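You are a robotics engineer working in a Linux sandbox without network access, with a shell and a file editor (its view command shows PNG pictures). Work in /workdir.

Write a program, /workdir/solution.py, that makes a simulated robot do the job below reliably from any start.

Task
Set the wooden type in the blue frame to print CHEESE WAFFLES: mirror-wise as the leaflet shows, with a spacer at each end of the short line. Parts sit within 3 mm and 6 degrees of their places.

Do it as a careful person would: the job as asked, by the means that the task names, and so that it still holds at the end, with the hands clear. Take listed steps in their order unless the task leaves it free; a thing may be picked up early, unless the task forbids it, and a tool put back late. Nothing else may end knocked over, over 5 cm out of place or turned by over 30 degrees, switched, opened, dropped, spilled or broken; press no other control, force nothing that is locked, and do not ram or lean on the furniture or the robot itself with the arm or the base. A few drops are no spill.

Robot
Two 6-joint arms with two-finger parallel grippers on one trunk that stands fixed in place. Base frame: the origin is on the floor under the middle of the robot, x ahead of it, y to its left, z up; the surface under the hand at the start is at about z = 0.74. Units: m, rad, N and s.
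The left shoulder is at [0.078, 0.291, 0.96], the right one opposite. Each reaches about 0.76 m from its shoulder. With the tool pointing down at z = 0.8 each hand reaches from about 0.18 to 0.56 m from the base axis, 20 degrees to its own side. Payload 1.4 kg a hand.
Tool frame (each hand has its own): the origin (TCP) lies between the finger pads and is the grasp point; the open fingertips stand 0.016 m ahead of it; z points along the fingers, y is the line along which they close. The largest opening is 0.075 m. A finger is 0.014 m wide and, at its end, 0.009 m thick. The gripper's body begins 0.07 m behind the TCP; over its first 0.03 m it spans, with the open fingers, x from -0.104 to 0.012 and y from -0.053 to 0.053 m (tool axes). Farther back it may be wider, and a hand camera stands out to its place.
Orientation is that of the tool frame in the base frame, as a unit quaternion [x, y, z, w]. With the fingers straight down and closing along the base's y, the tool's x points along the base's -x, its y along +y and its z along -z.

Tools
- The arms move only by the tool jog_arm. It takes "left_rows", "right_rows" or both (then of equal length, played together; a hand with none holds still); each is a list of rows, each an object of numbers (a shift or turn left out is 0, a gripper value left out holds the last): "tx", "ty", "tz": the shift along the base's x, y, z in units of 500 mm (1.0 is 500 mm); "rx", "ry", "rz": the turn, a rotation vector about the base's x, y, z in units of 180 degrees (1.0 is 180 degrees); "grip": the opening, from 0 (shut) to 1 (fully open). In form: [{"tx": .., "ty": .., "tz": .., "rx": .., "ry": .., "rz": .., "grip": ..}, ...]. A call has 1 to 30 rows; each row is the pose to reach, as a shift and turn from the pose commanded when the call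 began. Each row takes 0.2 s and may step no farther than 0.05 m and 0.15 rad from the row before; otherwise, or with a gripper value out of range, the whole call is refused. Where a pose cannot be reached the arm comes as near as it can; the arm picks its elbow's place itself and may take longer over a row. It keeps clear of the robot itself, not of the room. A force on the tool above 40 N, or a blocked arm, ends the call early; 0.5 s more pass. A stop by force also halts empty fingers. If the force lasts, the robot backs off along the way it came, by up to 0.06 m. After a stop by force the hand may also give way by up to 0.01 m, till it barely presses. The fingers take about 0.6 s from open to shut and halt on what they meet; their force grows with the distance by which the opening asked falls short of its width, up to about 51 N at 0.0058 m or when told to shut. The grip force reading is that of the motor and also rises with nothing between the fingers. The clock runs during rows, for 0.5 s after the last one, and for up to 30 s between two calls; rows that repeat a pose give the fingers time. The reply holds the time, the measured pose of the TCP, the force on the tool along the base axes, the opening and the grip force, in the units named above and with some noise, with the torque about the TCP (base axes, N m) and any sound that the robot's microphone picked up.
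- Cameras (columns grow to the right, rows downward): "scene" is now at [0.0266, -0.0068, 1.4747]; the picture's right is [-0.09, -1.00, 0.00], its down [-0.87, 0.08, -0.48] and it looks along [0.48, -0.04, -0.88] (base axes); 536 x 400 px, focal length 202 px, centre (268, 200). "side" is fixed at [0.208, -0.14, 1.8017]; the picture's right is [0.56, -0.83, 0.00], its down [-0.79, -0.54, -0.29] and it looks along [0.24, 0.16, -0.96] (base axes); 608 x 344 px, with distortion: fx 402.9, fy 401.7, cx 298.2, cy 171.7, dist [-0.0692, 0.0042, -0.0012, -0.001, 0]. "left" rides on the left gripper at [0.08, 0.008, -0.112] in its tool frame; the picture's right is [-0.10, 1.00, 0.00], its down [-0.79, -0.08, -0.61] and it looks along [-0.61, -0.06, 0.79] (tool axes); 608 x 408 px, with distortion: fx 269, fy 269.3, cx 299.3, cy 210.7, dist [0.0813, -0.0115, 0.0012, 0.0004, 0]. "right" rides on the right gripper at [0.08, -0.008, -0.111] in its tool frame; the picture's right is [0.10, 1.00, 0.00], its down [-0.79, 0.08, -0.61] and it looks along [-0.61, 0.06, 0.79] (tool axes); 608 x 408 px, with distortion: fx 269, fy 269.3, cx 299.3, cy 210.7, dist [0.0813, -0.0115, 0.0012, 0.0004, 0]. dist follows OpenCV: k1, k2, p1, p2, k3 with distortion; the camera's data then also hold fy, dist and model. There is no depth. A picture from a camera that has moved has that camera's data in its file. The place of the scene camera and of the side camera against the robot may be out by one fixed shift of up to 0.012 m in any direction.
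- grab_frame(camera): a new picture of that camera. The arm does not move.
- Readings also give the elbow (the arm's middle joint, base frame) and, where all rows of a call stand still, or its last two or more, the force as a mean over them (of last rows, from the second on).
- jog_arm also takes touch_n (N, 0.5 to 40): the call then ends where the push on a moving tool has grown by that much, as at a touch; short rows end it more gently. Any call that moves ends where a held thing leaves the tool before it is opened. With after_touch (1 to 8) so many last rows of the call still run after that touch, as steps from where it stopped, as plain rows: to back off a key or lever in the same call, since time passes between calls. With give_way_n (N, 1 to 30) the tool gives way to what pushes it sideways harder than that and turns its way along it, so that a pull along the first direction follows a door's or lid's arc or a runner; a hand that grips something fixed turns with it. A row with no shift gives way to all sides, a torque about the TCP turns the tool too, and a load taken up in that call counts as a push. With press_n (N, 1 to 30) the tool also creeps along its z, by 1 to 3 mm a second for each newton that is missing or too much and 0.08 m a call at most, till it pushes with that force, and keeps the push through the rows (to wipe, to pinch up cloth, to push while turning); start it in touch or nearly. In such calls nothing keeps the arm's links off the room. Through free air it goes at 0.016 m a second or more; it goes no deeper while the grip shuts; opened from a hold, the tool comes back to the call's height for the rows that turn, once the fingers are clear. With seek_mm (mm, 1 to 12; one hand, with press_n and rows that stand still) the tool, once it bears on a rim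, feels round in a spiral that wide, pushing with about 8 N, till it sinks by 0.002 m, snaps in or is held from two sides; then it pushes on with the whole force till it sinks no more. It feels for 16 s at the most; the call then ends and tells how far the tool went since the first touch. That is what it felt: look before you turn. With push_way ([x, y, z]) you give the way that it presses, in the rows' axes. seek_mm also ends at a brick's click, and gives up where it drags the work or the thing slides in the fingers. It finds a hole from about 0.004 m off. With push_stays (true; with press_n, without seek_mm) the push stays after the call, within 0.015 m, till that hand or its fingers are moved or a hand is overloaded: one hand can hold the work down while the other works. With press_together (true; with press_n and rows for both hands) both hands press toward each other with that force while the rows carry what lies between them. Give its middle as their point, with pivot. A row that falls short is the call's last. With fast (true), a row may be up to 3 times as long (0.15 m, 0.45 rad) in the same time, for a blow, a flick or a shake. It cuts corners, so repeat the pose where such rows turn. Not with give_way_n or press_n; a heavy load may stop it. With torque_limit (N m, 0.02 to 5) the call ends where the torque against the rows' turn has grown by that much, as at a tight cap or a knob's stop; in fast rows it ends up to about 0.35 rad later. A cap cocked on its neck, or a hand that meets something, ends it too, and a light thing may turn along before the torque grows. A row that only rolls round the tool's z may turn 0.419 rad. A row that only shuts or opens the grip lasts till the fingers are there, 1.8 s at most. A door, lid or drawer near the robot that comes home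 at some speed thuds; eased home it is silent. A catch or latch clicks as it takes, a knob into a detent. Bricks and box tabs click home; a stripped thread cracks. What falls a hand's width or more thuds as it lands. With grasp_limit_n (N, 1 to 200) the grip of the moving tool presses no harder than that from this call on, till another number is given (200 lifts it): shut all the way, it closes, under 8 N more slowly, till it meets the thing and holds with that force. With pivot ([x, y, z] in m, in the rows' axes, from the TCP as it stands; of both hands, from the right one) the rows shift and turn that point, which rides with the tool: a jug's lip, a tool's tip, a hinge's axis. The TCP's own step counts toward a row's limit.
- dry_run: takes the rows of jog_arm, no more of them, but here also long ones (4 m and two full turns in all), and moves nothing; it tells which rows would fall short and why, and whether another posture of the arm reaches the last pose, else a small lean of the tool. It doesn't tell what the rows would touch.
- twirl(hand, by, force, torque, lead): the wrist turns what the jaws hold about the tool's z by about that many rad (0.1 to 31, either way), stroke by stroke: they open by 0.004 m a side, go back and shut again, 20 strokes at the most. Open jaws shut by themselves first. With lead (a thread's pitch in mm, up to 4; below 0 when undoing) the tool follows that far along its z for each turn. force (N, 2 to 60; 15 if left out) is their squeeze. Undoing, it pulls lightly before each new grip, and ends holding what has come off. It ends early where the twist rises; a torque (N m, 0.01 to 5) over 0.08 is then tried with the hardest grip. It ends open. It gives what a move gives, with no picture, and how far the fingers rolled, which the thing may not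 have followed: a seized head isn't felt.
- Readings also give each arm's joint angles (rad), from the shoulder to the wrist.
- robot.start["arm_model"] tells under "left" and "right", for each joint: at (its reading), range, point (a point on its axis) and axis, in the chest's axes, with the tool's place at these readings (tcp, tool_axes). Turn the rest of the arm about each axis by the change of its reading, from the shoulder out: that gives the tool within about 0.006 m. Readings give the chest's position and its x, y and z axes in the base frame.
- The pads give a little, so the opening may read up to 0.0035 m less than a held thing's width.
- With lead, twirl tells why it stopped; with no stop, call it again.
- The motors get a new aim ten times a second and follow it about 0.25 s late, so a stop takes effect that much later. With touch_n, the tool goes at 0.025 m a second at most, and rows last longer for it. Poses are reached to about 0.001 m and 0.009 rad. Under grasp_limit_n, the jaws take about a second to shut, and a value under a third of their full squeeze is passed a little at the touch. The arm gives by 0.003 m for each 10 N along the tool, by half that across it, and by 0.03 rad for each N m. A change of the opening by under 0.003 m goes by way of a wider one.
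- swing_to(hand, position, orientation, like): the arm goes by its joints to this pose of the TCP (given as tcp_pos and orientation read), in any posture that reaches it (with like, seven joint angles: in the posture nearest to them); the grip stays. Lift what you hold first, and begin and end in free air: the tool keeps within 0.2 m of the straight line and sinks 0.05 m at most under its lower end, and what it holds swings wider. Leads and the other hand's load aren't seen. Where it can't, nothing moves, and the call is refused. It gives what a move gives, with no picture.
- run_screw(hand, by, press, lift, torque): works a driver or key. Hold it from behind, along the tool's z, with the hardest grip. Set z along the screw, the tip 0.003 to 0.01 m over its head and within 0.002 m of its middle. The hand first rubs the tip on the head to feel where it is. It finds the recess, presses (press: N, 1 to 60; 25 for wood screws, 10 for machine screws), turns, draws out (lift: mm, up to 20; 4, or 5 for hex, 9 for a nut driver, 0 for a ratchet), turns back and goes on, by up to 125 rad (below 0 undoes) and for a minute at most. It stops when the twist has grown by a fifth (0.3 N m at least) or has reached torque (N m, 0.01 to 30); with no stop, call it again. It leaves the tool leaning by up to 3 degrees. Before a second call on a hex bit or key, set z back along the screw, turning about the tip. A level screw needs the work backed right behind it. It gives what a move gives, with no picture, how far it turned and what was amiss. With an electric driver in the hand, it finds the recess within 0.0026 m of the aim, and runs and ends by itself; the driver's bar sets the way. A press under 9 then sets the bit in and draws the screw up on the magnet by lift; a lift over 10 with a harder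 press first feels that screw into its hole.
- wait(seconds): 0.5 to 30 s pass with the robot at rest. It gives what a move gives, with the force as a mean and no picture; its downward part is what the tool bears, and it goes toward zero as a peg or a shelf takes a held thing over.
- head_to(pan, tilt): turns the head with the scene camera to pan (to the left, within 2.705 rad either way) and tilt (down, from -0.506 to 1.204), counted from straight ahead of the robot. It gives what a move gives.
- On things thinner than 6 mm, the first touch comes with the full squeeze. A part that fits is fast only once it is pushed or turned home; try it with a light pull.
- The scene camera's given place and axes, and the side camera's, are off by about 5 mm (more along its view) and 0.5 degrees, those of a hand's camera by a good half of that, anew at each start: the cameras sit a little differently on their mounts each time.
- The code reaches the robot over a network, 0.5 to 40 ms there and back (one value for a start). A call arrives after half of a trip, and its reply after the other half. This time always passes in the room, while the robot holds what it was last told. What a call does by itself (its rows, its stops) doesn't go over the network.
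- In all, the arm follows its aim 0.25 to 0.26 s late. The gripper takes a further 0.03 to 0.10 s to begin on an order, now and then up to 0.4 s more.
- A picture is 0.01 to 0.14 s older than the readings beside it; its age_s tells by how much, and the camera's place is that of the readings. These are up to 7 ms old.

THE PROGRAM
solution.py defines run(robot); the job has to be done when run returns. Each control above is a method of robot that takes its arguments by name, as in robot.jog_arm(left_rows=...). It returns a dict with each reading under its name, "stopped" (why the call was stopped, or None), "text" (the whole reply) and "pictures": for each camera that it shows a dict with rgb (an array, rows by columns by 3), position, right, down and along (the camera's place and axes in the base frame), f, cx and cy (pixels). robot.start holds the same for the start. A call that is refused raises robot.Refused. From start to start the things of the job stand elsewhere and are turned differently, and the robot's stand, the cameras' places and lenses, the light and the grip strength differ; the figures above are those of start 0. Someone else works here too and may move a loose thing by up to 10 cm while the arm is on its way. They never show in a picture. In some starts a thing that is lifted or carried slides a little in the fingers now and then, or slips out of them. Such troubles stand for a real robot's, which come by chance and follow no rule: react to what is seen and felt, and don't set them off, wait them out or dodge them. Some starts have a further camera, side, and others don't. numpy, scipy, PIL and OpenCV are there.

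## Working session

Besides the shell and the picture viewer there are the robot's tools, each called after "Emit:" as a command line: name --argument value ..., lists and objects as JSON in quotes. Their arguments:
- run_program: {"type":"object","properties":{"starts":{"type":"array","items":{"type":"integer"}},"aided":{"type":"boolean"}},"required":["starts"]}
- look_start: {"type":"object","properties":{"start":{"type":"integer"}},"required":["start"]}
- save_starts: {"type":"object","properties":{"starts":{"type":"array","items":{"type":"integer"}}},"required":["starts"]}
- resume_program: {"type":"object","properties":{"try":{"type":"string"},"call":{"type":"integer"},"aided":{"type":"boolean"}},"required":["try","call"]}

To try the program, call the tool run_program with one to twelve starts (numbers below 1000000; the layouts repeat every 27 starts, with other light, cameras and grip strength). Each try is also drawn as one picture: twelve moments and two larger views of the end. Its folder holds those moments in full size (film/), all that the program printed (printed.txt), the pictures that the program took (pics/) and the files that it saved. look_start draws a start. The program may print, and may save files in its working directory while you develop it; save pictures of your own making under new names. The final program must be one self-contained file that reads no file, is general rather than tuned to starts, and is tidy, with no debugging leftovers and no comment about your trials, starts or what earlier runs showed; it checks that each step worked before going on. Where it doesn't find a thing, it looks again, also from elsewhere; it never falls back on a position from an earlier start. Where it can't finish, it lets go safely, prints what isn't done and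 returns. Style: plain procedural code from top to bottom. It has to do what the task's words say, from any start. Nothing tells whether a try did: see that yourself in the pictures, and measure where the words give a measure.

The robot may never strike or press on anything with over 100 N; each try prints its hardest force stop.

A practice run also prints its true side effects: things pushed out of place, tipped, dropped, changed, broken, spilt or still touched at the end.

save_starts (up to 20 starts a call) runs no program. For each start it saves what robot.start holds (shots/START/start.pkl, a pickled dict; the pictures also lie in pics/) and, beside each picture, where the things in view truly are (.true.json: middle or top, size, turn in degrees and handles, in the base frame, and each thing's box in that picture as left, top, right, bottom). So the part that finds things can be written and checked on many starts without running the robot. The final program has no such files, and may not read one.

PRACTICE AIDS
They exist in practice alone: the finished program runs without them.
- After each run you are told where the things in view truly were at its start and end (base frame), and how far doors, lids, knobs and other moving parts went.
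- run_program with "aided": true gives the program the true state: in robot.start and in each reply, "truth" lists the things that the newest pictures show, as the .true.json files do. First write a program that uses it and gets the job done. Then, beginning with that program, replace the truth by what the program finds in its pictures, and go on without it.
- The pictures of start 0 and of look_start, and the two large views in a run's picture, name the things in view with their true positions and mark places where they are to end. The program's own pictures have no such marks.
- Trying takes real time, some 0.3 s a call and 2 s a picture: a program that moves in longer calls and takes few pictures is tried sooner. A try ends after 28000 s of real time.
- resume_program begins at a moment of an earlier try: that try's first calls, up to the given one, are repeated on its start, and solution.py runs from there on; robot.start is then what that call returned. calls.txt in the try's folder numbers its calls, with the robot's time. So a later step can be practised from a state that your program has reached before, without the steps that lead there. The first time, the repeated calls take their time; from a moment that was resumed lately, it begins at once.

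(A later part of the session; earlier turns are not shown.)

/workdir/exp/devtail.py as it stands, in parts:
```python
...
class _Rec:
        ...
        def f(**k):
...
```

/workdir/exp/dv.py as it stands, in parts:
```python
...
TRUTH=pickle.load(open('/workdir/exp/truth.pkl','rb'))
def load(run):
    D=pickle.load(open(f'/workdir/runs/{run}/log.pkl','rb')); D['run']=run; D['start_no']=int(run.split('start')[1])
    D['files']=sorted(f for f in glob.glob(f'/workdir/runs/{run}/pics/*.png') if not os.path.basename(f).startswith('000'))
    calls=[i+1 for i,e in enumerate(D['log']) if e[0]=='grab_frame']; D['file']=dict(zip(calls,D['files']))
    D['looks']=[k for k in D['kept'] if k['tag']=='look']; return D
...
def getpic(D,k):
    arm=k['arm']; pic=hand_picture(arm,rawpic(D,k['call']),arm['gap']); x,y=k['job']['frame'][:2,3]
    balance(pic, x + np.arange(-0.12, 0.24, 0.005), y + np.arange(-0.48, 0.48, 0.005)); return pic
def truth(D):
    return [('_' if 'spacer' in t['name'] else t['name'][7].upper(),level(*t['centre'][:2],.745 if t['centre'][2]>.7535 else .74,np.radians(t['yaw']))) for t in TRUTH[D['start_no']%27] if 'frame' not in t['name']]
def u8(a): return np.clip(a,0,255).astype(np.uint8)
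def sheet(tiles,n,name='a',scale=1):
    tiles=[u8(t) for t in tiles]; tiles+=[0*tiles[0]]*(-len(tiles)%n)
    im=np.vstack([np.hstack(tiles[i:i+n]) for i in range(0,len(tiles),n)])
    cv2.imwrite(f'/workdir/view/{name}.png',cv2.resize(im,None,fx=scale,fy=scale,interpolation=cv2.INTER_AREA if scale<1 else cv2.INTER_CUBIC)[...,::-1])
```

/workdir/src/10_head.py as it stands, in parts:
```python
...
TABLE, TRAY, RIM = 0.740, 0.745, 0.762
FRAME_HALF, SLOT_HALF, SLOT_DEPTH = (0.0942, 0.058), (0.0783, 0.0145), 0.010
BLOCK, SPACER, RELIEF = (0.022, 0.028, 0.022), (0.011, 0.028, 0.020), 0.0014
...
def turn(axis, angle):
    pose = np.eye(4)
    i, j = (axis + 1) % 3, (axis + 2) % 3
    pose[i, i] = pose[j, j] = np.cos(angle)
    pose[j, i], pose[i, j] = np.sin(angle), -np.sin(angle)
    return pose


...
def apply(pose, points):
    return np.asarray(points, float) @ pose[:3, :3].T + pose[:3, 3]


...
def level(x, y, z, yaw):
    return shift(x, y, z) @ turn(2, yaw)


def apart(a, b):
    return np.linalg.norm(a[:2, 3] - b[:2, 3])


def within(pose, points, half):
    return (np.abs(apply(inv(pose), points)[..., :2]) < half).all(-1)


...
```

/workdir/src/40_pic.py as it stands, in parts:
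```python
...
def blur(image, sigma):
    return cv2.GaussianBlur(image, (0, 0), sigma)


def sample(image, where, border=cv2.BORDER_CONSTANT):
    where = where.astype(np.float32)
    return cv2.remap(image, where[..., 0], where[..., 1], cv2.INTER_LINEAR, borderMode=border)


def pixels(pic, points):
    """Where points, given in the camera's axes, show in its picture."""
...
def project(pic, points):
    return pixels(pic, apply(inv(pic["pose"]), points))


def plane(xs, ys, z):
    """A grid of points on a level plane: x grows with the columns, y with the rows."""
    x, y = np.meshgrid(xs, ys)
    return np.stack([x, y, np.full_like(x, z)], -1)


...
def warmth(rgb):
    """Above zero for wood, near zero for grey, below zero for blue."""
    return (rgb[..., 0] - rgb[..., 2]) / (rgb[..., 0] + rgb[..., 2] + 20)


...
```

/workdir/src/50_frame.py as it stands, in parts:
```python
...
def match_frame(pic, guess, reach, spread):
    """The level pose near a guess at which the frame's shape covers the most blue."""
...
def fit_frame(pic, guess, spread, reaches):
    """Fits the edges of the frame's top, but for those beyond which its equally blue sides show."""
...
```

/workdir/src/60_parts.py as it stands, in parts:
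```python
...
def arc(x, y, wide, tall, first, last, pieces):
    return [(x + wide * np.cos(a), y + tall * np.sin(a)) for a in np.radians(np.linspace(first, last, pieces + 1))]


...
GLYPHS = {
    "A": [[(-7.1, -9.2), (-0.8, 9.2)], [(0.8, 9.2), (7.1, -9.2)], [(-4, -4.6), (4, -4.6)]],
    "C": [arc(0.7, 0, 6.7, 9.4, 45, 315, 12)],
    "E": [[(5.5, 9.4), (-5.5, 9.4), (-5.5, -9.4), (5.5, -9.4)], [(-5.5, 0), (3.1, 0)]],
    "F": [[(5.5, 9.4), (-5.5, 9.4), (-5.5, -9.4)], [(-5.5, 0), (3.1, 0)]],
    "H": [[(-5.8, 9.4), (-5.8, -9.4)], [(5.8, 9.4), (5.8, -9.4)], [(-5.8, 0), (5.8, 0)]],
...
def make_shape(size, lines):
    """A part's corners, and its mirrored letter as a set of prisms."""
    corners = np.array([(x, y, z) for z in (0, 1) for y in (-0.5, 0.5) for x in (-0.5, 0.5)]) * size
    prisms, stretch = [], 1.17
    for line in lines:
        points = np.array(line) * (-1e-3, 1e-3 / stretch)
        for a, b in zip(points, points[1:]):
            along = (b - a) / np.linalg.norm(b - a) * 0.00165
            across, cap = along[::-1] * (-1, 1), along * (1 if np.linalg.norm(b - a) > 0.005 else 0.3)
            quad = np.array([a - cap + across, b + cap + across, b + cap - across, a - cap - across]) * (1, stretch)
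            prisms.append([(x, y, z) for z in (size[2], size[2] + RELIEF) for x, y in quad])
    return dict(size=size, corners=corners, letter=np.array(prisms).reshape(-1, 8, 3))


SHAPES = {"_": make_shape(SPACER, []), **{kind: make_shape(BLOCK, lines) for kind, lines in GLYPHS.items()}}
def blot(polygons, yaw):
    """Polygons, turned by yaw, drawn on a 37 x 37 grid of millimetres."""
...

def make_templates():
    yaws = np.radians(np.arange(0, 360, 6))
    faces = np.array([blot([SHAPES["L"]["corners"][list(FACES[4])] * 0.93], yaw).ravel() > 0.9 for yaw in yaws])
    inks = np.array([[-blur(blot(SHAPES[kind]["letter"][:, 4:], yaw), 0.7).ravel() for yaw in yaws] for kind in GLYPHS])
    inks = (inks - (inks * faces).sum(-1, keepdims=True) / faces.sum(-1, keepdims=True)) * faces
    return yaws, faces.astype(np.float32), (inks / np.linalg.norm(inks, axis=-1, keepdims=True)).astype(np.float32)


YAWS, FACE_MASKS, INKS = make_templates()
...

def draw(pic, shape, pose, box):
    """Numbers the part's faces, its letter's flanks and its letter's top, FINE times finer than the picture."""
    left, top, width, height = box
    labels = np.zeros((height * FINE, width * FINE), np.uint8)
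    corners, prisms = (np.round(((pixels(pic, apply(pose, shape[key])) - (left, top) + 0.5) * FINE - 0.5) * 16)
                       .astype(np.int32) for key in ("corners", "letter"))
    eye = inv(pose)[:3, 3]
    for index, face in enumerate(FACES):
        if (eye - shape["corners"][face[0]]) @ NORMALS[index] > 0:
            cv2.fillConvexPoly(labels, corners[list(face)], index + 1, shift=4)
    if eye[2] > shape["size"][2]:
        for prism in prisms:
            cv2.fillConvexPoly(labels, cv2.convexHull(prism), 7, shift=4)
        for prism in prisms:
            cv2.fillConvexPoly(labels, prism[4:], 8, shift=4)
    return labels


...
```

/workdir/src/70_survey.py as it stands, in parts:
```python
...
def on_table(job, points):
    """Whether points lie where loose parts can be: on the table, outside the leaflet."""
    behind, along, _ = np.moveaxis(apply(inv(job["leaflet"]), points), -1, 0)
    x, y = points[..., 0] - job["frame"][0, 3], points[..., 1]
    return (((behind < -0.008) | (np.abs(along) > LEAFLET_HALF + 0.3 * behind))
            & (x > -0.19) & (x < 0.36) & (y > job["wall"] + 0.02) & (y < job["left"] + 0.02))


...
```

View /workdir/start0/pics/000_scene.png

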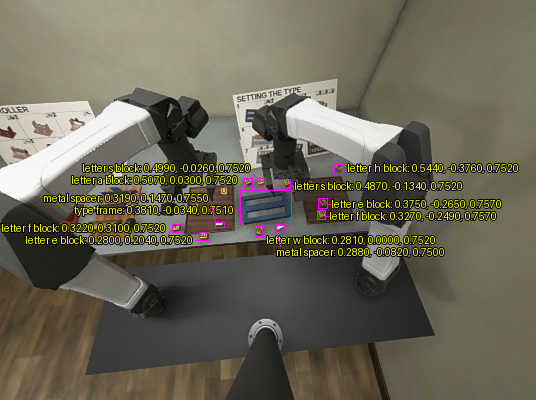

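```bash
cd /workdir/exp && cat > t3.py <<'E'
from dv import *
D=load('008_start5'); ks=[k for k in D['looks'] if k['arm']['offset'].any()]
print(len(ks)); sheet([getpic(D,k)['rgb'] for k in ks[:6]],3,scale=.9)
for t in TRUTH[5]: print(t)
E
python3 t3.py
```

```text
18
{'name': 'type frame', 'centre': [0.317, 0.001, 0.751], 'size': [0.188, 0.116, 0.022], 'yaw': -55.0, 'tilt': 0, 'foot_top_z': [0.74, 0.762], 'box': [-34, -14, 180, 140]}
{'name': 'letter c block', 'centre': [0.497, -0.07, 0.752], 'size': [0.022, 0.028, 0.023], 'yaw': 66.0, 'tilt': 0, 'foot_top_z': [0.74, 0.763], 'box': [74, 177, 105, 205]}
{'name': 'letter h block', 'centre': [0.505, -0.156, 0.752], 'size': [0.022, 0.028, 0.023], 'yaw': 1.0, 'tilt': 0, 'foot_top_z': [0.74, 0.763], 'box': [2, 188, 48, 212]}
{'name': 'letter e block', 'centre': [0.494, 0.088, 0.752], 'size': [0.022, 0.028, 0.023], 'yaw': -8.0, 'tilt': 0, 'foot_top_z': [0.74, 0.763], 'box': [194, 171, 220, 194]}
{'name': 'letter e block', 'centre': [0.217, -0.256, 0.752], 'size': [0.022, 0.028, 0.023], 'yaw': -97.0, 'tilt': 0, 'foot_top_z': [0.74, 0.763]}
{'name': 'letter s block', 'centre': [0.314, -0.261, 0.757], 'size': [0.022, 0.028, 0.023], 'yaw': -168.0, 'tilt': 0, 'foot_top_z': [0.745, 0.768]}
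{'name': 'letter e block', 'centre': [0.469, 0.029, 0.752], 'size': [0.022, 0.028, 0.023], 'yaw': -174.0, 'tilt': 0, 'foot_top_z': [0.74, 0.763], 'box': [139, 156, 173, 183]}
{'name': 'letter w block', 'centre': [0.212, 0.205, 0.752], 'size': [0.022, 0.028, 0.023], 'yaw': 10.0, 'tilt': 0, 'foot_top_z': [0.74, 0.763]}
{'name': 'letter a block', 'centre': [0.477, 0.216, 0.752], 'size': [0.022, 0.028, 0.023], 'yaw': 85.0, 'tilt': 0, 'foot_top_z': [0.74, 0.763], 'box': [291, 153, 308, 179]}
{'name': 'letter f block', 'centre': [0.401, -0.262, 0.757], 'size': [0.022, 0.028, 0.023], 'yaw': -142.0, 'tilt': 0, 'foot_top_z': [0.745, 0.768]}
{'name': 'letter f block', 'centre': [0.356, 0.389, 0.752], 'size': [0.022, 0.028, 0.023], 'yaw': -66.0, 'tilt': 0, 'foot_top_z': [0.74, 0.763], 'box': [443, 26, 482, 72]}
{'name': 'letter l block', 'centre': [0.353, -0.175, 0.757], 'size': [0.022, 0.028, 0.023], 'yaw': -68.0, 'tilt': 0, 'foot_top_z': [0.745, 0.768]}
{'name': 'letter e block', 'centre': [0.248, 0.364, 0.752], 'size': [0.022, 0.028, 0.023], 'yaw': 157.0, 'tilt': 0, 'foot_top_z': [0.74, 0.763]}
{'name': 'letter s block', 'centre': [0.523, -0.289, 0.752], 'size': [0.022, 0.028, 0.023], 'yaw': -152.0, 'tilt': 0, 'foot_top_z': [0.74, 0.763]}
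{'name': 'metal spacer', 'centre': [0.279, -0.19, 0.755], 'size': [0.011, 0.028, 0.02], 'yaw': 35.0, 'tilt': 0, 'foot_top_z': [0.745, 0.765]}
{'name': 'metal spacer', 'centre': [0.512, 0.361, 0.75], 'size': [0.011, 0.028, 0.02], 'yaw': 129.0, 'tilt': 0, 'foot_top_z': [0.74, 0.76], 'box': [391, 168, 412, 191]}
```

View /workdir/view/a.png

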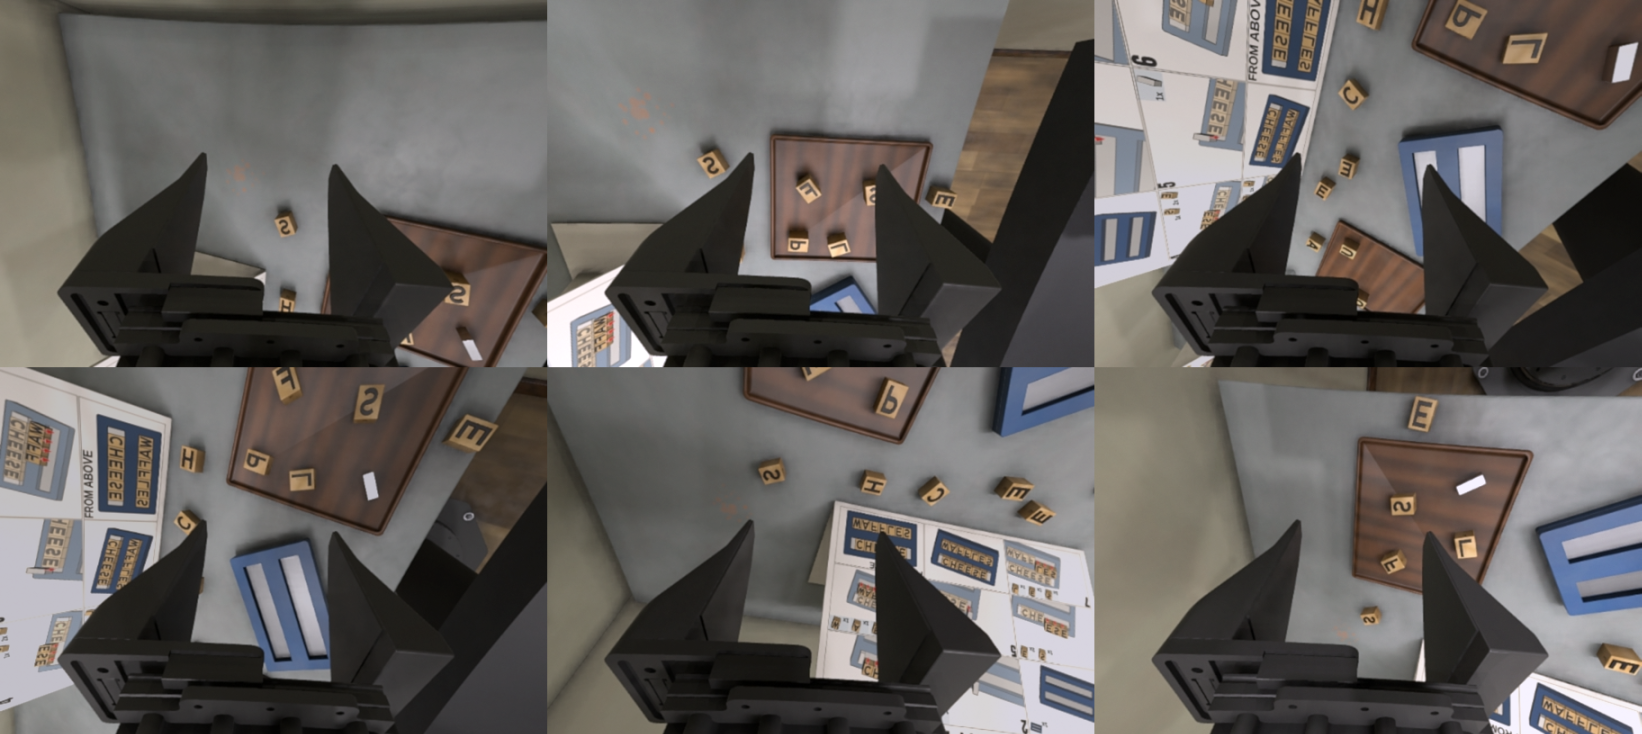

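```bash
cd /workdir/exp && cat > t3.py <<'E'
from dv import *
tiles=[]
for run in ['008_start10','008_start5','008_start22','008_start15']:
    D=load(run); T=truth(D)
    for k in D['looks']:
        pic=getpic(D,k)
        for kind,P in T:
            if kind=='_' and P[2,3]<.742:
                u=project(pic,apply(P,[0,0,.02]))
                if 20<u[0]<588 and 20<u[1]<388 and pic['free'][int(u[1]),int(u[0])] and np.linalg.norm(pic['pose'][:3,3]-P[:3,3])<.42:
                    s=np.arange(-.045,.045,.001)
                    tiles.append(sample(pic['rgb'],project(pic,plane(P[0,3]+s,P[1,3]+s,.76))))
print(len(tiles)); sheet(tiles[:50],10,scale=1.6)
E
python3 t3.py
```

```text
30
```

View /workdir/view/a.png

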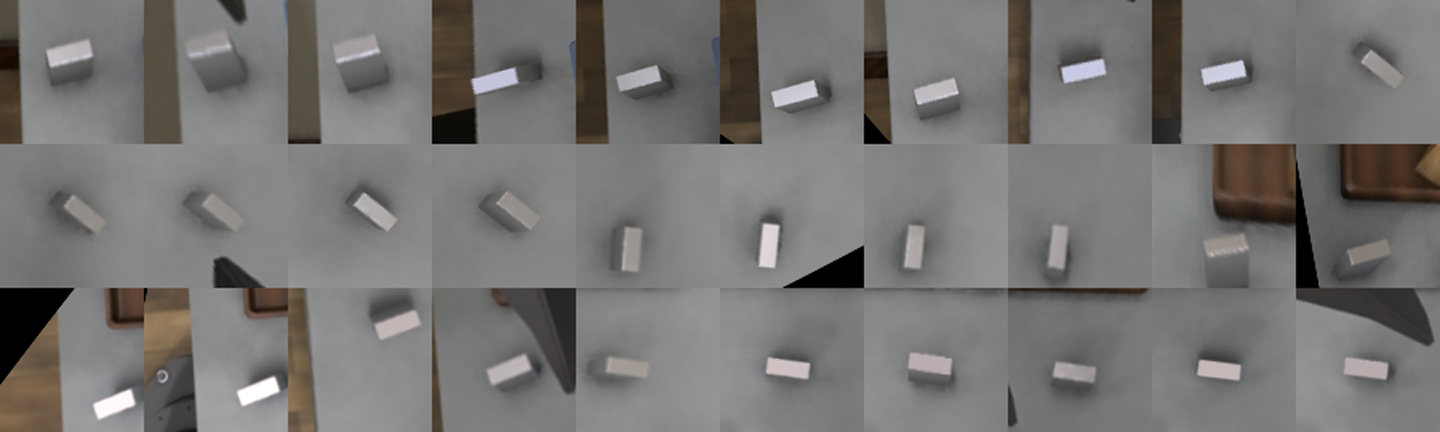

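```bash
cd /workdir && python3 - <<'E'
s=open('src/60_parts.py').read()
a=s.index('def make_templates'); b=s.index('def draw(')
new='''YAWS = np.radians(np.arange(0, 360, 6))


def box_masks(x, y, wide, tall):
    """A rectangle (mm) at every yaw, as weights that take the mean over it."""
    corners = [((x + sx * wide / 2) / 1000, (y + sy * tall / 2) / 1000, 0) for sx, sy in ((1, 1), (-1, 1), (-1, -1), (1, -1))]
    masks = np.array([blot([corners], yaw).ravel() for yaw in YAWS])
    return masks / masks.sum(1, keepdims=True)


FACE = box_masks(0, 0, 19.5, 25)
INK = np.array([[blur(blot(SHAPES[kind]["letter"][:, 4:], yaw), 0.7).ravel() for yaw in YAWS] for kind in GLYPHS])
INK_MEAN = (INK * FACE).sum(-1, keepdims=True)
INK_FILTERS = (INK_MEAN - INK) * FACE / np.sqrt(((INK - INK_MEAN)**2 * FACE).sum(-1, keepdims=True))
SPACER_FILTERS = np.array([box_masks(*box)[:30] for box in (
    (0, 0, 8, 25), (8, 0, 2, 24), (-8, 0, 2, 24), (0, 16.7, 8, 2), (0, -16.7, 8, 2))])


def woody(rgb):
    return (warmth(rgb) > 0.1) & (rgb[..., 1] > 0.68 * rgb[..., 0]) & (rgb[..., 0] > 75)


def patches_at(image, likely):
    """The 37 x 37 patches around every other likely pixel, in batches."""
    chequer = np.indices(likely.shape).sum(0) % 2 == 0
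    rows, columns = np.nonzero((likely & chequer)[18:-18, 18:-18])
    windows = np.lib.stride_tricks.sliding_window_view(np.ascontiguousarray(image), (37, 37))
    for first in range(0, len(rows), 2000):
        r, c = rows[first:first + 2000], columns[first:first + 2000]
        yield r + 18, c + 18, windows[r, c].reshape(len(r), -1)


def letter_hits(view, usable):
    hits = []
    for rows, columns, patches in patches_at(view[..., 0], usable & (cv2.blur(np.float32(woody(view)), (19, 19)) > 0.22)):
        deviation = np.sqrt(np.maximum(patches**2 @ FACE.T - (patches @ FACE.T)**2, 0) + 60)
        scores = (patches @ INK_FILTERS.reshape(-1, 37 * 37).T).reshape(len(rows), -1, len(YAWS)) / deviation[:, None]
        for i in np.flatnonzero(scores.max((1, 2)) > 0.72):
            kind, yaw = np.unravel_index(scores[i].argmax(), scores[i].shape)
            colours = view[rows[i] - 18:rows[i] + 19, columns[i] - 18:columns[i] + 19].reshape(-1, 3)
            ink, wood = (np.average(colours, 0, FACE[yaw] * part) for part in (INK[kind, yaw] > 0.7, INK[kind, yaw] < 0.1))
            if woody(wood) and warmth(wood) > 0.17 and ink[0] < 0.75 * wood[0]:
                hits.append((scores[i].max(), list(GLYPHS)[kind], columns[i], rows[i], YAWS[yaw]))
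    return hits


def spacer_hits(view, usable):
    """A spacer's top is an even, grey or white rectangle, brighter than what borders it on all four sides."""
    bright, hits = np.log(view[..., 0] + 0.3 * view[..., 2] + 20), []
    ridge = cv2.morphologyEx(blur(bright, 1.5), cv2.MORPH_TOPHAT, np.ones((19, 19), np.uint8))
    plain = (np.abs(warmth(blur(view, 2))) < 0.11) & (view[..., 0] > 95)
    for rows, columns, patches in patches_at(bright, usable & plain & (cv2.erode(ridge, np.ones((5, 5))) > 0.04)):
        means = (patches @ SPACER_FILTERS.reshape(-1, 37 * 37).T).reshape(len(rows), 5, -1)
        uneven = np.sqrt(np.maximum(patches**2 @ SPACER_FILTERS[0].T - means[:, 0]**2, 0))
        steps = means[:, :1] - means[:, 1:]
        contrast = 0.75 * steps.min(1) + 0.25 * np.median(steps, 1)
        scores = contrast / (np.abs(contrast) + uneven + 0.01) * (steps.min(1) > 0.02)
        hits += [(scores[i].max(), "_", columns[i], rows[i], YAWS[scores[i].argmax()])
                 for i in np.flatnonzero(scores.max(1) > 0.6)]
    return hits


def read_parts(pic, centre, half, wanted):
    """The upright parts that a picture shows around a centre, at places where they are wanted."""
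    xs, ys = (np.arange(c - h, c + h, 0.001) for c, h in zip(centre, half))
    points = plane(xs, ys, RIM + 0.002)
    where, eye = project(pic, points), pic["pose"][:3, 3]
    view = sample(pic["rgb"], where)
    usable = (cv2.blur(sample(pic["free"], where), (23, 23)) > 0.94) & wanted(points)
    usable &= np.hypot(*np.meshgrid(xs - eye[0], ys - eye[1])) < 1.5 * (eye[2] - RIM)
    parts = []
    for score, kind, column, row, yaw in sorted(letter_hits(view, usable))[::-1] + sorted(spacer_hits(view, usable))[::-1]:
        top = points[row, column]
        if all(np.linalg.norm(top - part["top"]) > 0.021 for part in parts):
            parts.append(dict(kind=kind, score=score, top=top, yaw=yaw))
    for part in parts:
        floor = floor_under(pic, part["top"])
        ray = part.pop("top") - eye
        top = eye + ray * (floor + SHAPES[part["kind"]]["height"] - eye[2]) / ray[2]
        part["pose"] = level(top[0], top[1], floor, part.pop("yaw"))
    return parts


def floor_under(pic, point):
    """The height of a tray's floor where brown surrounds a point, else that of the table."""
    ring = point * (1, 1, 0) + [[(x, y, TABLE) for x, y in arc(0, 0, r, r, 0, 360, 40)] for r in (0.022, 0.028)]
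    where = project(pic, ring)
    colours = sample(pic["rgb"], where)[sample(pic["free"], where) > 0.99]
    brown = (warmth(colours) > 0.06) & (colours[:, 1] < 0.8 * colours[:, 0])
    grey = (np.abs(warmth(colours)) < 0.06) & (colours[:, 1] > 60)
    return TRAY if brown.sum() > grey.sum() else TABLE


'''
s=s[:a]+new+s[b:]
s=s.replace('return dict(size=size, corners=corners, letter','return dict(size=size, height=size[2] + RELIEF * len(lines[:1]), corners=corners,\n                letter')
open('src/60_parts.py','w').write(s)
E
cd exp && cat > t2.py <<'E'
from dv import *
tiles=[]; 
for run in ['008_start10','008_start5','008_start22']:
    D=load(run); T=truth(D); ks=[k for k in D['looks'] if k['arm']['offset'].any()]; found={i:[] for i in range(len(T))}; extra=[]; t0=time.time(); wrongz=0; wrong=[]
    for k in ks:
        pic=getpic(D,k); job=k['job']; c=job['frame'][:2,3]+(.08,0)
        for p in read_parts(pic,c,(.28,.55),lambda pts:on_table(job,pts)&~within(job['frame'],pts,np.add(FRAME_HALF,.005))):
            d=[apart(p['pose'],P) for _,P in T]; i=int(np.argmin(d))
            if d[i]<.035 and p['kind']==T[i][0]:
                found[i].append(p['score']); wrongz+=abs(p['pose'][2,3]-T[i][1][2,3])>.002
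            elif p['kind'] not in 'OUP' or d[i]<.025:
                extra.append(f"{p['kind']}{p['score']:.2f}"+(T[i][0] if d[i]<.025 else '')); s=np.arange(-.04,.04,.001); P=p['pose']
                tiles.append(sample(pic['rgb'],project(pic,plane(P[0,3]+s,P[1,3]+s,.764))))
    print(run,round((time.time()-t0)/len(ks),2),'wrongz',wrongz,' '.join(f"{T[i][0]}{len(v)}:{max(v,default=0):.2f}" for i,v in found.items()))
    print('   spacers',[np.round(v,2) for i,v in found.items() if T[i][0]=='_'])
    print('   extra',' '.join(extra))
sheet(tiles[:60],12,scale=1.4)
E
python3 t2.py
```

```text
008_start10 0.8 wrongz 2 C3:0.94 H5:0.91 E5:0.94 E7:0.94 S4:0.96 E3:0.93 W6:0.93 A8:0.95 F4:0.94 F3:0.94 L3:0.94 E5:0.96 S5:0.95 _8:0.96 _8:0.97
   spacers [array([0.89, 0.9 , 0.68, 0.84, 0.77, 0.7 , 0.96, 0.76], dtype=float32), array([0.95, 0.92, 0.93, 0.97, 0.9 , 0.94, 0.93, 0.94], dtype=float32)]
   extra _0.77 _0.70 _0.62 _0.60 _0.80 _0.79 _0.78 _0.77 _0.77H _0.72 _0.67 _0.66 _0.61 _0.61 _0.61 _0.77 _0.69 _0.69F _0.66 _0.64 _0.62 _0.73 _0.71 _0.71 _0.70 _0.67 _0.61 _0.85 _0.71 _0.65 _0.71 _0.68 _0.67 _0.64 _0.63 L0.72 _0.74 _0.66 _0.60 _0.82 _0.79 _0.76 _0.75 _0.71 _0.66 _0.65 _0.64 _0.62 _0.61 _0.74 _0.71 _0.70 _0.65 _0.65 _0.62 _0.62 _0.69 _0.67 _0.63 _0.62 L0.74 L0.74 _0.80 _0.74 _0.74 _0.72 _0.69 L0.77 L0.76 L0.74 _0.71 L0.73 _0.86F _0.70F L0.76 _0.78 _0.70 _0.67 _0.65 _0.65E _0.65 _0.63 _0.61 _0.60 L0.80 _0.70 _0.64W _0.60 _0.60
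008_start5 0.84 wrongz 1 C6:0.96 H4:0.91 E6:0.94 E5:0.94 S5:0.94 E6:0.94 W3:0.91 A7:0.96 F4:0.93 F4:0.92 L8:0.92 E4:0.91 S5:0.94 _5:0.97 _6:0.91
   spacers [array([0.76, 0.97, 0.97, 0.97, 0.94], dtype=float32), array([0.81, 0.83, 0.81, 0.79, 0.91, 0.84], dtype=float32)]
   extra _0.73 _0.71 _0.73 _0.65 _0.65 _0.61 _0.61 L0.80 _0.73 _0.68 _0.67 _0.62 L0.75 _0.87 _0.84 _0.73 _0.72 _0.72 _0.70 _0.68 _0.67 _0.66 _0.64 _0.80 _0.76 _0.72 _0.70 _0.65 _0.64 _0.63 _0.62 _0.79 _0.73 _0.69 _0.68 _0.67 _0.67 _0.66 _0.62 _0.62 L0.76 _0.81 _0.78 _0.75 _0.74 _0.71 _0.64 _0.64 _0.70 _0.78 _0.74 _0.73 _0.72 _0.71 _0.70 _0.68 _0.63 _0.62 _0.61 _0.74 _0.61 _0.60E L0.72 L0.80 _0.81 _0.75 _0.74 _0.72 _0.70 _0.69 _0.67 _0.66 _0.66 _0.64 _0.63 L0.72 _0.78 _0.71 _0.67 _0.67 _0.67 _0.64 _0.63 L0.77 L0.76 _0.72 _0.70 _0.61F _0.84 _0.76 _0.72 _0.67 _0.67 _0.61
008_start22 0.66 wrongz 2 C4:0.94 H4:0.96 E2:0.94 E3:0.92 S4:0.94 E5:0.93 W8:0.94 A8:0.97 F2:0.95 F3:0.92 L5:0.96 E3:0.91 S6:0.91 _5:0.97 _4:0.92
   spacers [array([0.97, 0.94, 0.97, 0.97, 0.7 ], dtype=float32), array([0.89, 0.92, 0.9 , 0.86], dtype=float32)]
   extra _0.80 _0.79 _0.68C _0.76 _0.69 _0.61 _0.61 _0.74E _0.66 _0.65 _0.61 _0.74L _0.74 _0.72 _0.68 _0.64 _0.63 _0.61L _0.68 L0.80 _0.72 _0.64 _0.62 _0.62 L0.79 L0.72 _0.77H _0.68 _0.66 _0.72 _0.69 _0.68 _0.66 _0.63 _0.62 _0.71 _0.68 _0.66S _0.61 L0.73 _0.81 _0.81 _0.80 _0.77 _0.74 _0.72 _0.71 _0.70 _0.65 _0.65 _0.63 _0.62E _0.61 _0.82 _0.76 _0.76 _0.74 _0.73 _0.73 _0.71 _0.70 _0.69 _0.69 _0.68 _0.60 L0.72 _0.67 _0.62 _0.62 _0.60 L0.76 _0.79 _0.77 _0.74E _0.64F _0.72 _0.71 _0.60 L0.74 _0.81 _0.78 _0.71 _0.77 _0.77 _0.61
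```

View /workdir/view/a.png

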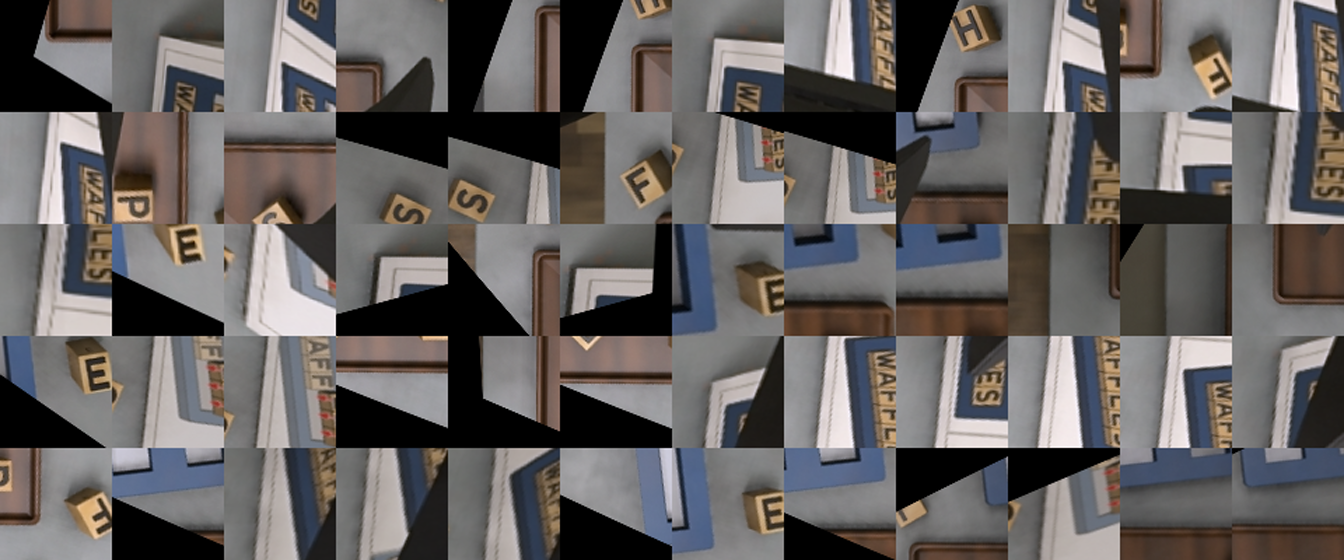

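```bash
cd /workdir && python3 - <<'E'
s=open('src/60_parts.py').read()
s=s.replace('''SPACER_FILTERS = np.array([box_masks(*box)[:30] for box in (
    (0, 0, 8, 25), (8, 0, 2, 24), (-8, 0, 2, 24), (0, 16.7, 8, 2), (0, -16.7, 8, 2))])''','''SPACER_TOP = box_masks(0, 0, 7.5, 24)[:30]
SPACER_STEPS = np.array([(box_masks(3.3 * x, 11.6 * y, *size) - box_masks(7.7 * x, 16.4 * y, *size))[:30]
                         for x, y, size in ((1, 0, (2, 22)), (-1, 0, (2, 22)), (0, 1, (7, 2)), (0, -1, (7, 2)))])''')
a=s.index("        means = (patches @ SPACER_F"); b=s.index("        hits += [(scores[i].max(), \"_\"")
s=s[:a]+'''        steps = (patches @ SPACER_STEPS.reshape(-1, 37 * 37).T).reshape(len(rows), 4, -1).min(1)
        uneven = np.sqrt(np.maximum(patches**2 @ SPACER_TOP.T - (patches @ SPACER_TOP.T)**2, 0))
        scores = steps / (np.abs(steps) + uneven + 0.015)
'''+s[b:]
s=s.replace("np.flatnonzero(scores.max(1) > 0.6)]\n    return hits\n\n\ndef read_parts","np.flatnonzero(scores.max(1) > 0.55)]\n    return hits\n\n\ndef read_parts")
s=s.replace("scores.max((1, 2)) > 0.72","scores.max((1, 2)) > 0.81")
s=s.replace('''    usable = (cv2.blur(sample(pic["free"], where), (23, 23)) > 0.94) & wanted(points)''','''    usable = (cv2.blur(sample(pic["free"], where), (25, 25)) > 0.96) & wanted(points)''')
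open('src/60_parts.py','w').write(s)
E
cd exp; python3 t2.py
```

```text
008_start10 0.73 wrongz 2 C3:0.94 H4:0.91 E4:0.94 E7:0.94 S4:0.96 E3:0.93 W6:0.93 A7:0.95 F4:0.94 F3:0.94 L3:0.94 E5:0.96 S5:0.95 _6:0.95 _8:0.97
   spacers [array([0.93, 0.93, 0.58, 0.95, 0.72, 0.56], dtype=float32), array([0.96, 0.92, 0.91, 0.97, 0.9 , 0.97, 0.94, 0.95], dtype=float32)]
   extra _0.63 _0.62 _0.61 _0.76H _0.74 _0.73 _0.67 _0.65 _0.58 _0.57 _0.57 _0.57 _0.59 _0.70 _0.69 _0.61 _0.61 _0.76 _0.67 _0.63 _0.64 _0.72 _0.68 _0.67 _0.61 _0.56 _0.65 _0.63 _0.61 _0.55 _0.65 _0.65 _0.64W _0.64 _0.63 _0.57 _0.58 _0.58 _0.56 _0.56E _0.55 _0.60
008_start5 0.78 wrongz 1 C6:0.96 H3:0.91 E6:0.94 E5:0.94 S5:0.94 E6:0.94 W3:0.91 A7:0.96 F3:0.93 F4:0.92 L6:0.92 E4:0.91 S5:0.94 _4:0.97 _5:0.88
   spacers [array([0.97, 0.97, 0.97, 0.95], dtype=float32), array([0.71, 0.77, 0.74, 0.88, 0.79], dtype=float32)]
   extra _0.67 _0.81 _0.78 _0.66 _0.63 _0.62 _0.58 _0.57 _0.77 _0.72 _0.69 _0.63 _0.59 _0.58 _0.73 _0.58 _0.57 _0.78 _0.74 _0.62 _0.62 _0.69 _0.65 _0.59 _0.56 _0.55 _0.68 _0.55 _0.66 _0.61 _0.57 _0.57 _0.56 _0.55 _0.63 _0.56 _0.55 _0.65 _0.63 _0.69 _0.61 _0.60 _0.55
008_start22 0.69 wrongz 2 C4:0.93 H4:0.96 E2:0.94 E3:0.92 S4:0.94 E5:0.93 W8:0.94 A8:0.97 F2:0.95 F3:0.92 L5:0.96 E3:0.91 S5:0.91 _4:0.98 _4:0.93
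   spacers [array([0.97, 0.95, 0.98, 0.98], dtype=float32), array([0.88, 0.93, 0.89, 0.86], dtype=float32)]
   extra _0.71 _0.63 _0.58E _0.56 _0.67 _0.66 _0.67 _0.57 _0.70 _0.65 _0.55 _0.60 _0.72 _0.68 _0.67 _0.67 _0.64 _0.64 _0.60 _0.59 _0.58E _0.55E _0.77 _0.73 _0.64 _0.63 _0.62 _0.59 _0.66 _0.63 _0.55E _0.68
```

View /workdir/view/a.png

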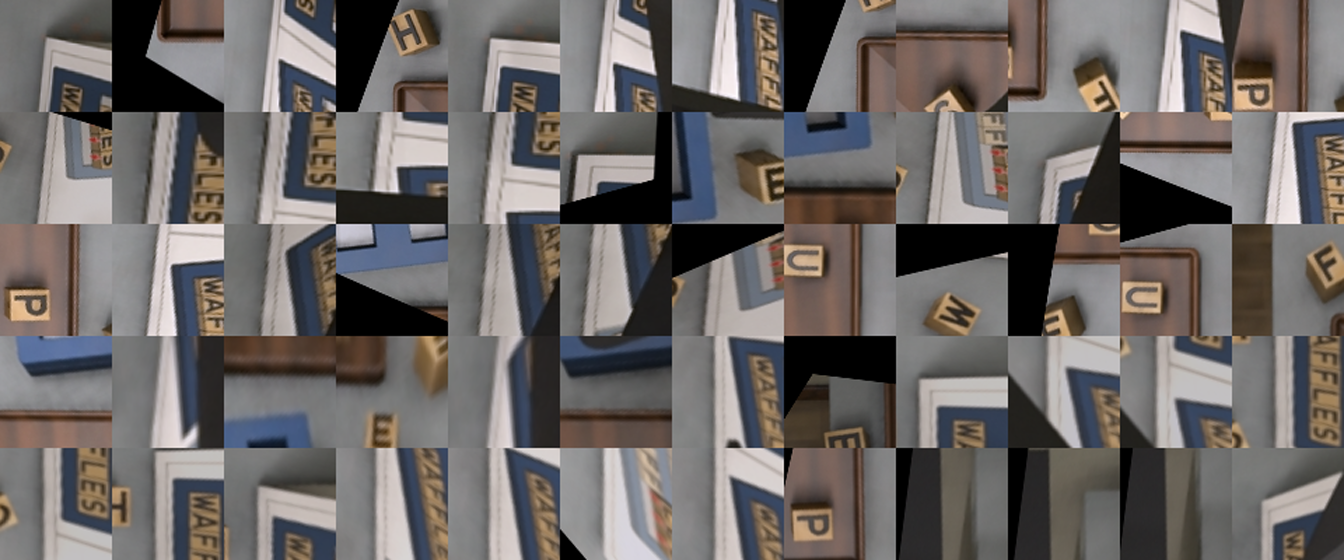

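```bash
cd /workdir && python3 - <<'E'
s=open('src/60_parts.py').read()
s=s.replace('''def read_parts(pic, centre, half, wanted):
    """The upright parts that a picture shows around a centre, at places where they are wanted."""
    xs, ys = (np.arange(c - h, c + h, 0.001) for c, h in zip(centre, half))
    points = plane(xs, ys, RIM + 0.002)
    where, eye = project(pic, points), pic["pose"][:3, 3]
    view = sample(pic["rgb"], where)
    usable = (cv2.blur(sample(pic["free"], where), (25, 25)) > 0.96) & wanted(points)
    usable &= np.hypot(*np.meshgrid(xs - eye[0], ys - eye[1])) < 1.5 * (eye[2] - RIM)
    parts = []
    for score, kind, column, row, yaw in sorted(letter_hits(view, usable))[::-1] + sorted(spacer_hits(view, usable))[::-1]:
''','''def read_parts(job, pic, centre, half):
    """The loose, upright parts that a picture shows around a centre."""
    xs, ys = (np.arange(c - h, c + h, 0.001) for c, h in zip(centre, half))
    points = plane(xs, ys, RIM + 0.002)
    where, eye = project(pic, points), pic["pose"][:3, 3]
    view = sample(pic["rgb"], where)
    usable = (cv2.blur(sample(pic["free"], where), (25, 25)) > 0.96) & on_table(job, points)
    usable &= np.hypot(*np.meshgrid(xs - eye[0], ys - eye[1])) < 1.8 * (eye[2] - RIM)
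    usable &= ~within(job["frame"], points, np.add(FRAME_HALF, 0.003))
    against_table = on_table(job, eye + (points - eye) * (eye[2] - TABLE) / (eye[2] - RIM))
    hits, parts = sorted(spacer_hits(view, usable & against_table)) + sorted(letter_hits(view, usable)), []
    for score, kind, column, row, yaw in hits[::-1]:
''')
s=s.replace("np.flatnonzero(scores.max(1) > 0.55)]","np.flatnonzero(scores.max(1) > 0.62)]")
s=s.replace('''        steps = (patches @ SPACER_STEPS.reshape(-1, 37 * 37).T).reshape(len(rows), 4, -1).min(1)
''','''        steps = (patches @ SPACER_STEPS.reshape(-1, 37 * 37).T).reshape(len(rows), 6, -1)
        steps = np.minimum(steps[:, :4].min(1), 1.5 * (steps[:, :2] - steps[:, 4:]).min(1))
''')
s=s.replace('''SPACER_STEPS = np.array([(box_masks(3.3 * x, 11.6 * y, *size) - box_masks(7.7 * x, 16.4 * y, *size))[:30]
                         for x, y, size in ((1, 0, (2, 22)), (-1, 0, (2, 22)), (0, 1, (7, 2)), (0, -1, (7, 2)))])''',
'''SPACER_STEPS = np.array(
    [box_masks(3.3 * s, 0, 2, 22) - box_masks(7.7 * s, 0, 2, 22) for s in (1, -1)]
    + [box_masks(0, 11.6 * s, 7, 2) - box_masks(0, 16.4 * s, 7, 2) for s in (1, -1)]
    + [box_masks(7.7 * s, 0, 2, 22) - box_masks(12 * s, 0, 2, 22) for s in (1, -1)])[:, :30]''')
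open('src/60_parts.py','w').write(s)
s=open('exp/t2.py').read()
s=s.replace("read_parts(pic,c,(.28,.55),lambda pts:on_table(job,pts)&~within(job['frame'],pts,np.add(FRAME_HALF,.005)))","read_parts(job,pic,c,(.28,.55))")
open('exp/t2.py','w').write(s)
E
cd exp; python3 t2.py; cat t_room.py | head -30
```

```text
008_start10 0.68 wrongz 2 C3:0.94 H4:0.91 E4:0.94 E7:0.94 S4:0.96 E3:0.93 W7:0.93 A7:0.95 F4:0.94 F3:0.94 L4:0.94 E5:0.96 S5:0.95 _4:0.95 _8:0.97
   spacers [array([0.93, 0.93, 0.95, 0.72], dtype=float32), array([0.96, 0.92, 0.91, 0.97, 0.9 , 0.97, 0.94, 0.95], dtype=float32)]
   extra _0.65
008_start5 0.78 wrongz 1 C6:0.96 H3:0.91 E6:0.94 E5:0.94 S5:0.94 E6:0.94 W3:0.91 A7:0.96 F4:0.93 F4:0.92 L6:0.92 E4:0.91 S5:0.94 _4:0.97 _5:0.88
   spacers [array([0.97, 0.97, 0.97, 0.95], dtype=float32), array([0.71, 0.77, 0.74, 0.88, 0.79], dtype=float32)]
   extra 
008_start22 0.71 wrongz 2 C4:0.93 H4:0.96 E2:0.94 E3:0.92 S4:0.94 E5:0.93 W8:0.94 A8:0.97 F2:0.95 F3:0.92 L5:0.96 E3:0.91 S5:0.91 _4:0.98 _4:0.93
   spacers [array([0.97, 0.95, 0.98, 0.98], dtype=float32), array([0.88, 0.93, 0.89, 0.86], dtype=float32)]
   extra _0.62 L0.88 H0.84
import pickle,glob,sys
src=''.join(open(f).read() for f in sorted(glob.glob('/workdir/src/[1-7]*.py'))); exec(src)
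note=lambda *a:print(round(a[1],2),end=' ')
TR=pickle.load(open('truth.pkl','rb')); tiles=[]
class R:
    def head_to(s,**k): pass
    def grab_frame(s,camera): return dict(pictures=dict(scene=s.p))
for s in [1,4,5,8,9,10,12,15,16,17,22,24]:
    r=R(); r.p=p=pickle.load(open(f'../runs/007_start{s}/log.pkl','rb'))['scene']; job={}; ok=see_room(r,job,0); t=[t for t in TR[s] if 'frame' in t['name']][0]; fr=t['centre']
    print(s,ok,((job['frame'][:2,3]-fr[:2])*1e3).round(),round((np.degrees(heading(job['frame']))-t['yaw']+90)%180-90),(job['leaflet'][:2,3]-fr[:2]).round(3),round(np.degrees(heading(job['leaflet']))))
    pose=shift(*p['position']); pose[:3,:3]=np.array([p['right'],p['down'],p['along']]).T; pic=make_picture(p,pose)
    Y,X=np.meshgrid(np.arange(.75,-.75,-.0025)+fr[1],np.arange(.5,-.25,-.0025)+fr[0])
    im=sample(pic['rgb'],project(pic,np.stack([X,Y,0*X+TABLE],-1))).clip(0,255).astype(np.uint8)
    px=lambda P:(int((fr[1]+.75-P[1])/.0025),int((fr[0]+.5-P[0])/.0025))
    cv2.line(im,px((0,job['wall'])),px((1,job['wall'])),(255,0,0)); a,b=apply(job['leaflet'],[(0,-LEAFLET_HALF,0),(0,LEAFLET_HALF,0)]); cv2.line(im,px(a),px(b),(255,0,0))
    
    for P in job['ground'][::2,::2][job['trays'][::2,::2]]: cv2.circle(im,px(P),0,(0,255,0))
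    tiles.append(im[:300,:600])
cv2.imwrite('../view/a.png',cv2.resize(np.vstack([np.hstack(tiles[i:i+3]) for i in range(0,12,3)]),None,fx=.65,fy=.65,interpolation=cv2.INTER_AREA)[...,::-1])
```

```bash
cd /workdir/exp; cp ../view/a.png ../view/b.png; python3 t_room.py >/dev/null; python3 -c "
import cv2,numpy as np
a=cv2.imread('../view/a.png');b=cv2.imread('../view/b.png')[:,:a.shape[1]]
cv2.imwrite('../view/a.png',np.vstack([a,b]))"
```

```text
(no output)
```

View /workdir/view/a.png

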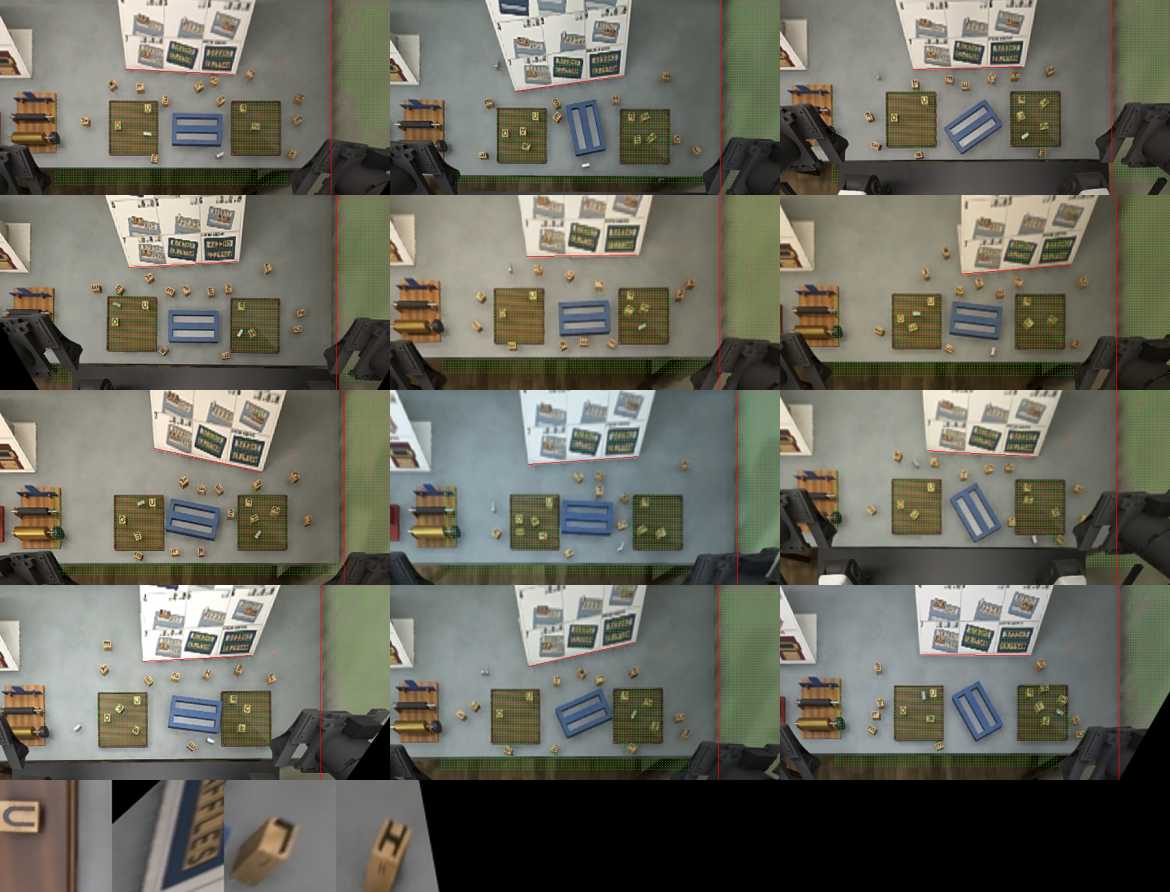

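```bash
cd /workdir/exp; python3 -c "
from dv import *
print([(s,int(t['yaw']),round(t['centre'][0],2)) for s in range(27) for t in TRUTH[s] if 'frame' in t['name']])
"; ls ../pics ../pics/* | head -20
```

```text
[(0, 95, 0.38), (1, -91, 0.44), (2, -92, 0.33), (3, -89, 0.45), (4, 12, 0.42), (5, -55, 0.32), (6, -126, 0.37), (7, -90, 0.38), (8, -90, 0.34), (9, -87, 0.49), (10, -97, 0.45), (11, -86, 0.39), (12, -102, 0.51), (13, -91, 0.44), (14, -92, 0.43), (15, -93, 0.51), (16, 30, 0.32), (17, 82, 0.36), (18, -90, 0.34), (19, -89, 0.44), (20, 95, 0.4), (21, -91, 0.4), (22, -66, 0.5), (23, -90, 0.39), (24, -151, 0.45), (25, -90, 0.34), (26, -90, 0.39)]
../pics:ls: cannot access '../pics/*': No such file or directory
```

```bash
cd /workdir/exp; cat > t3.py <<'E'
from dv import *
tiles=[]
D=load('008_start10'); ks=D['looks']; job=ks[-1]['job']
n=0
for k in ks[:14]:
    pic=getpic(D,k); s,g=match_frame(pic,job['frame'],.12,.3); f=fit_frame(pic,g,[0.03] * 3 + [0.1] * 3, (14, 9, 6, 4, 3, 3))
    if f and n<6 and k['call']%3!=1:
        n+=1; tiles.append(sample(pic['rgb'],pixels(pic,apply(f['pose'],plane(np.arange(-.125,.125,.0006),-np.arange(-.085,.085,.0006),0)))))
best=[]
for k in ks[14:]:
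    pic=getpic(D,k); L=job['leaflet']@turn(1,-np.radians(67))
    P=apply(L,plane(np.arange(.3,0,-.00053)[:568],np.arange(.22,-.22,-.00053)[:834],0).transpose(1,0,2)); w=project(pic,P)
    best.append((sample(pic['free'],w).mean(),len(best),sample(pic['rgb'],w)))
a=max(best)[2]; print(tiles[0].shape,a.shape,max(best)[0])
im=np.vstack([np.hstack(tiles[:2]),np.hstack(tiles[2:4])]); im=np.hstack([im,cv2.resize(a,(834,im.shape[0]))]); cv2.imwrite('../view/a.png',u8(im)[...,::-1])
E
python3 t3.py
```

```text
(284, 417, 3) (567, 831, 3) 0.37746346
```

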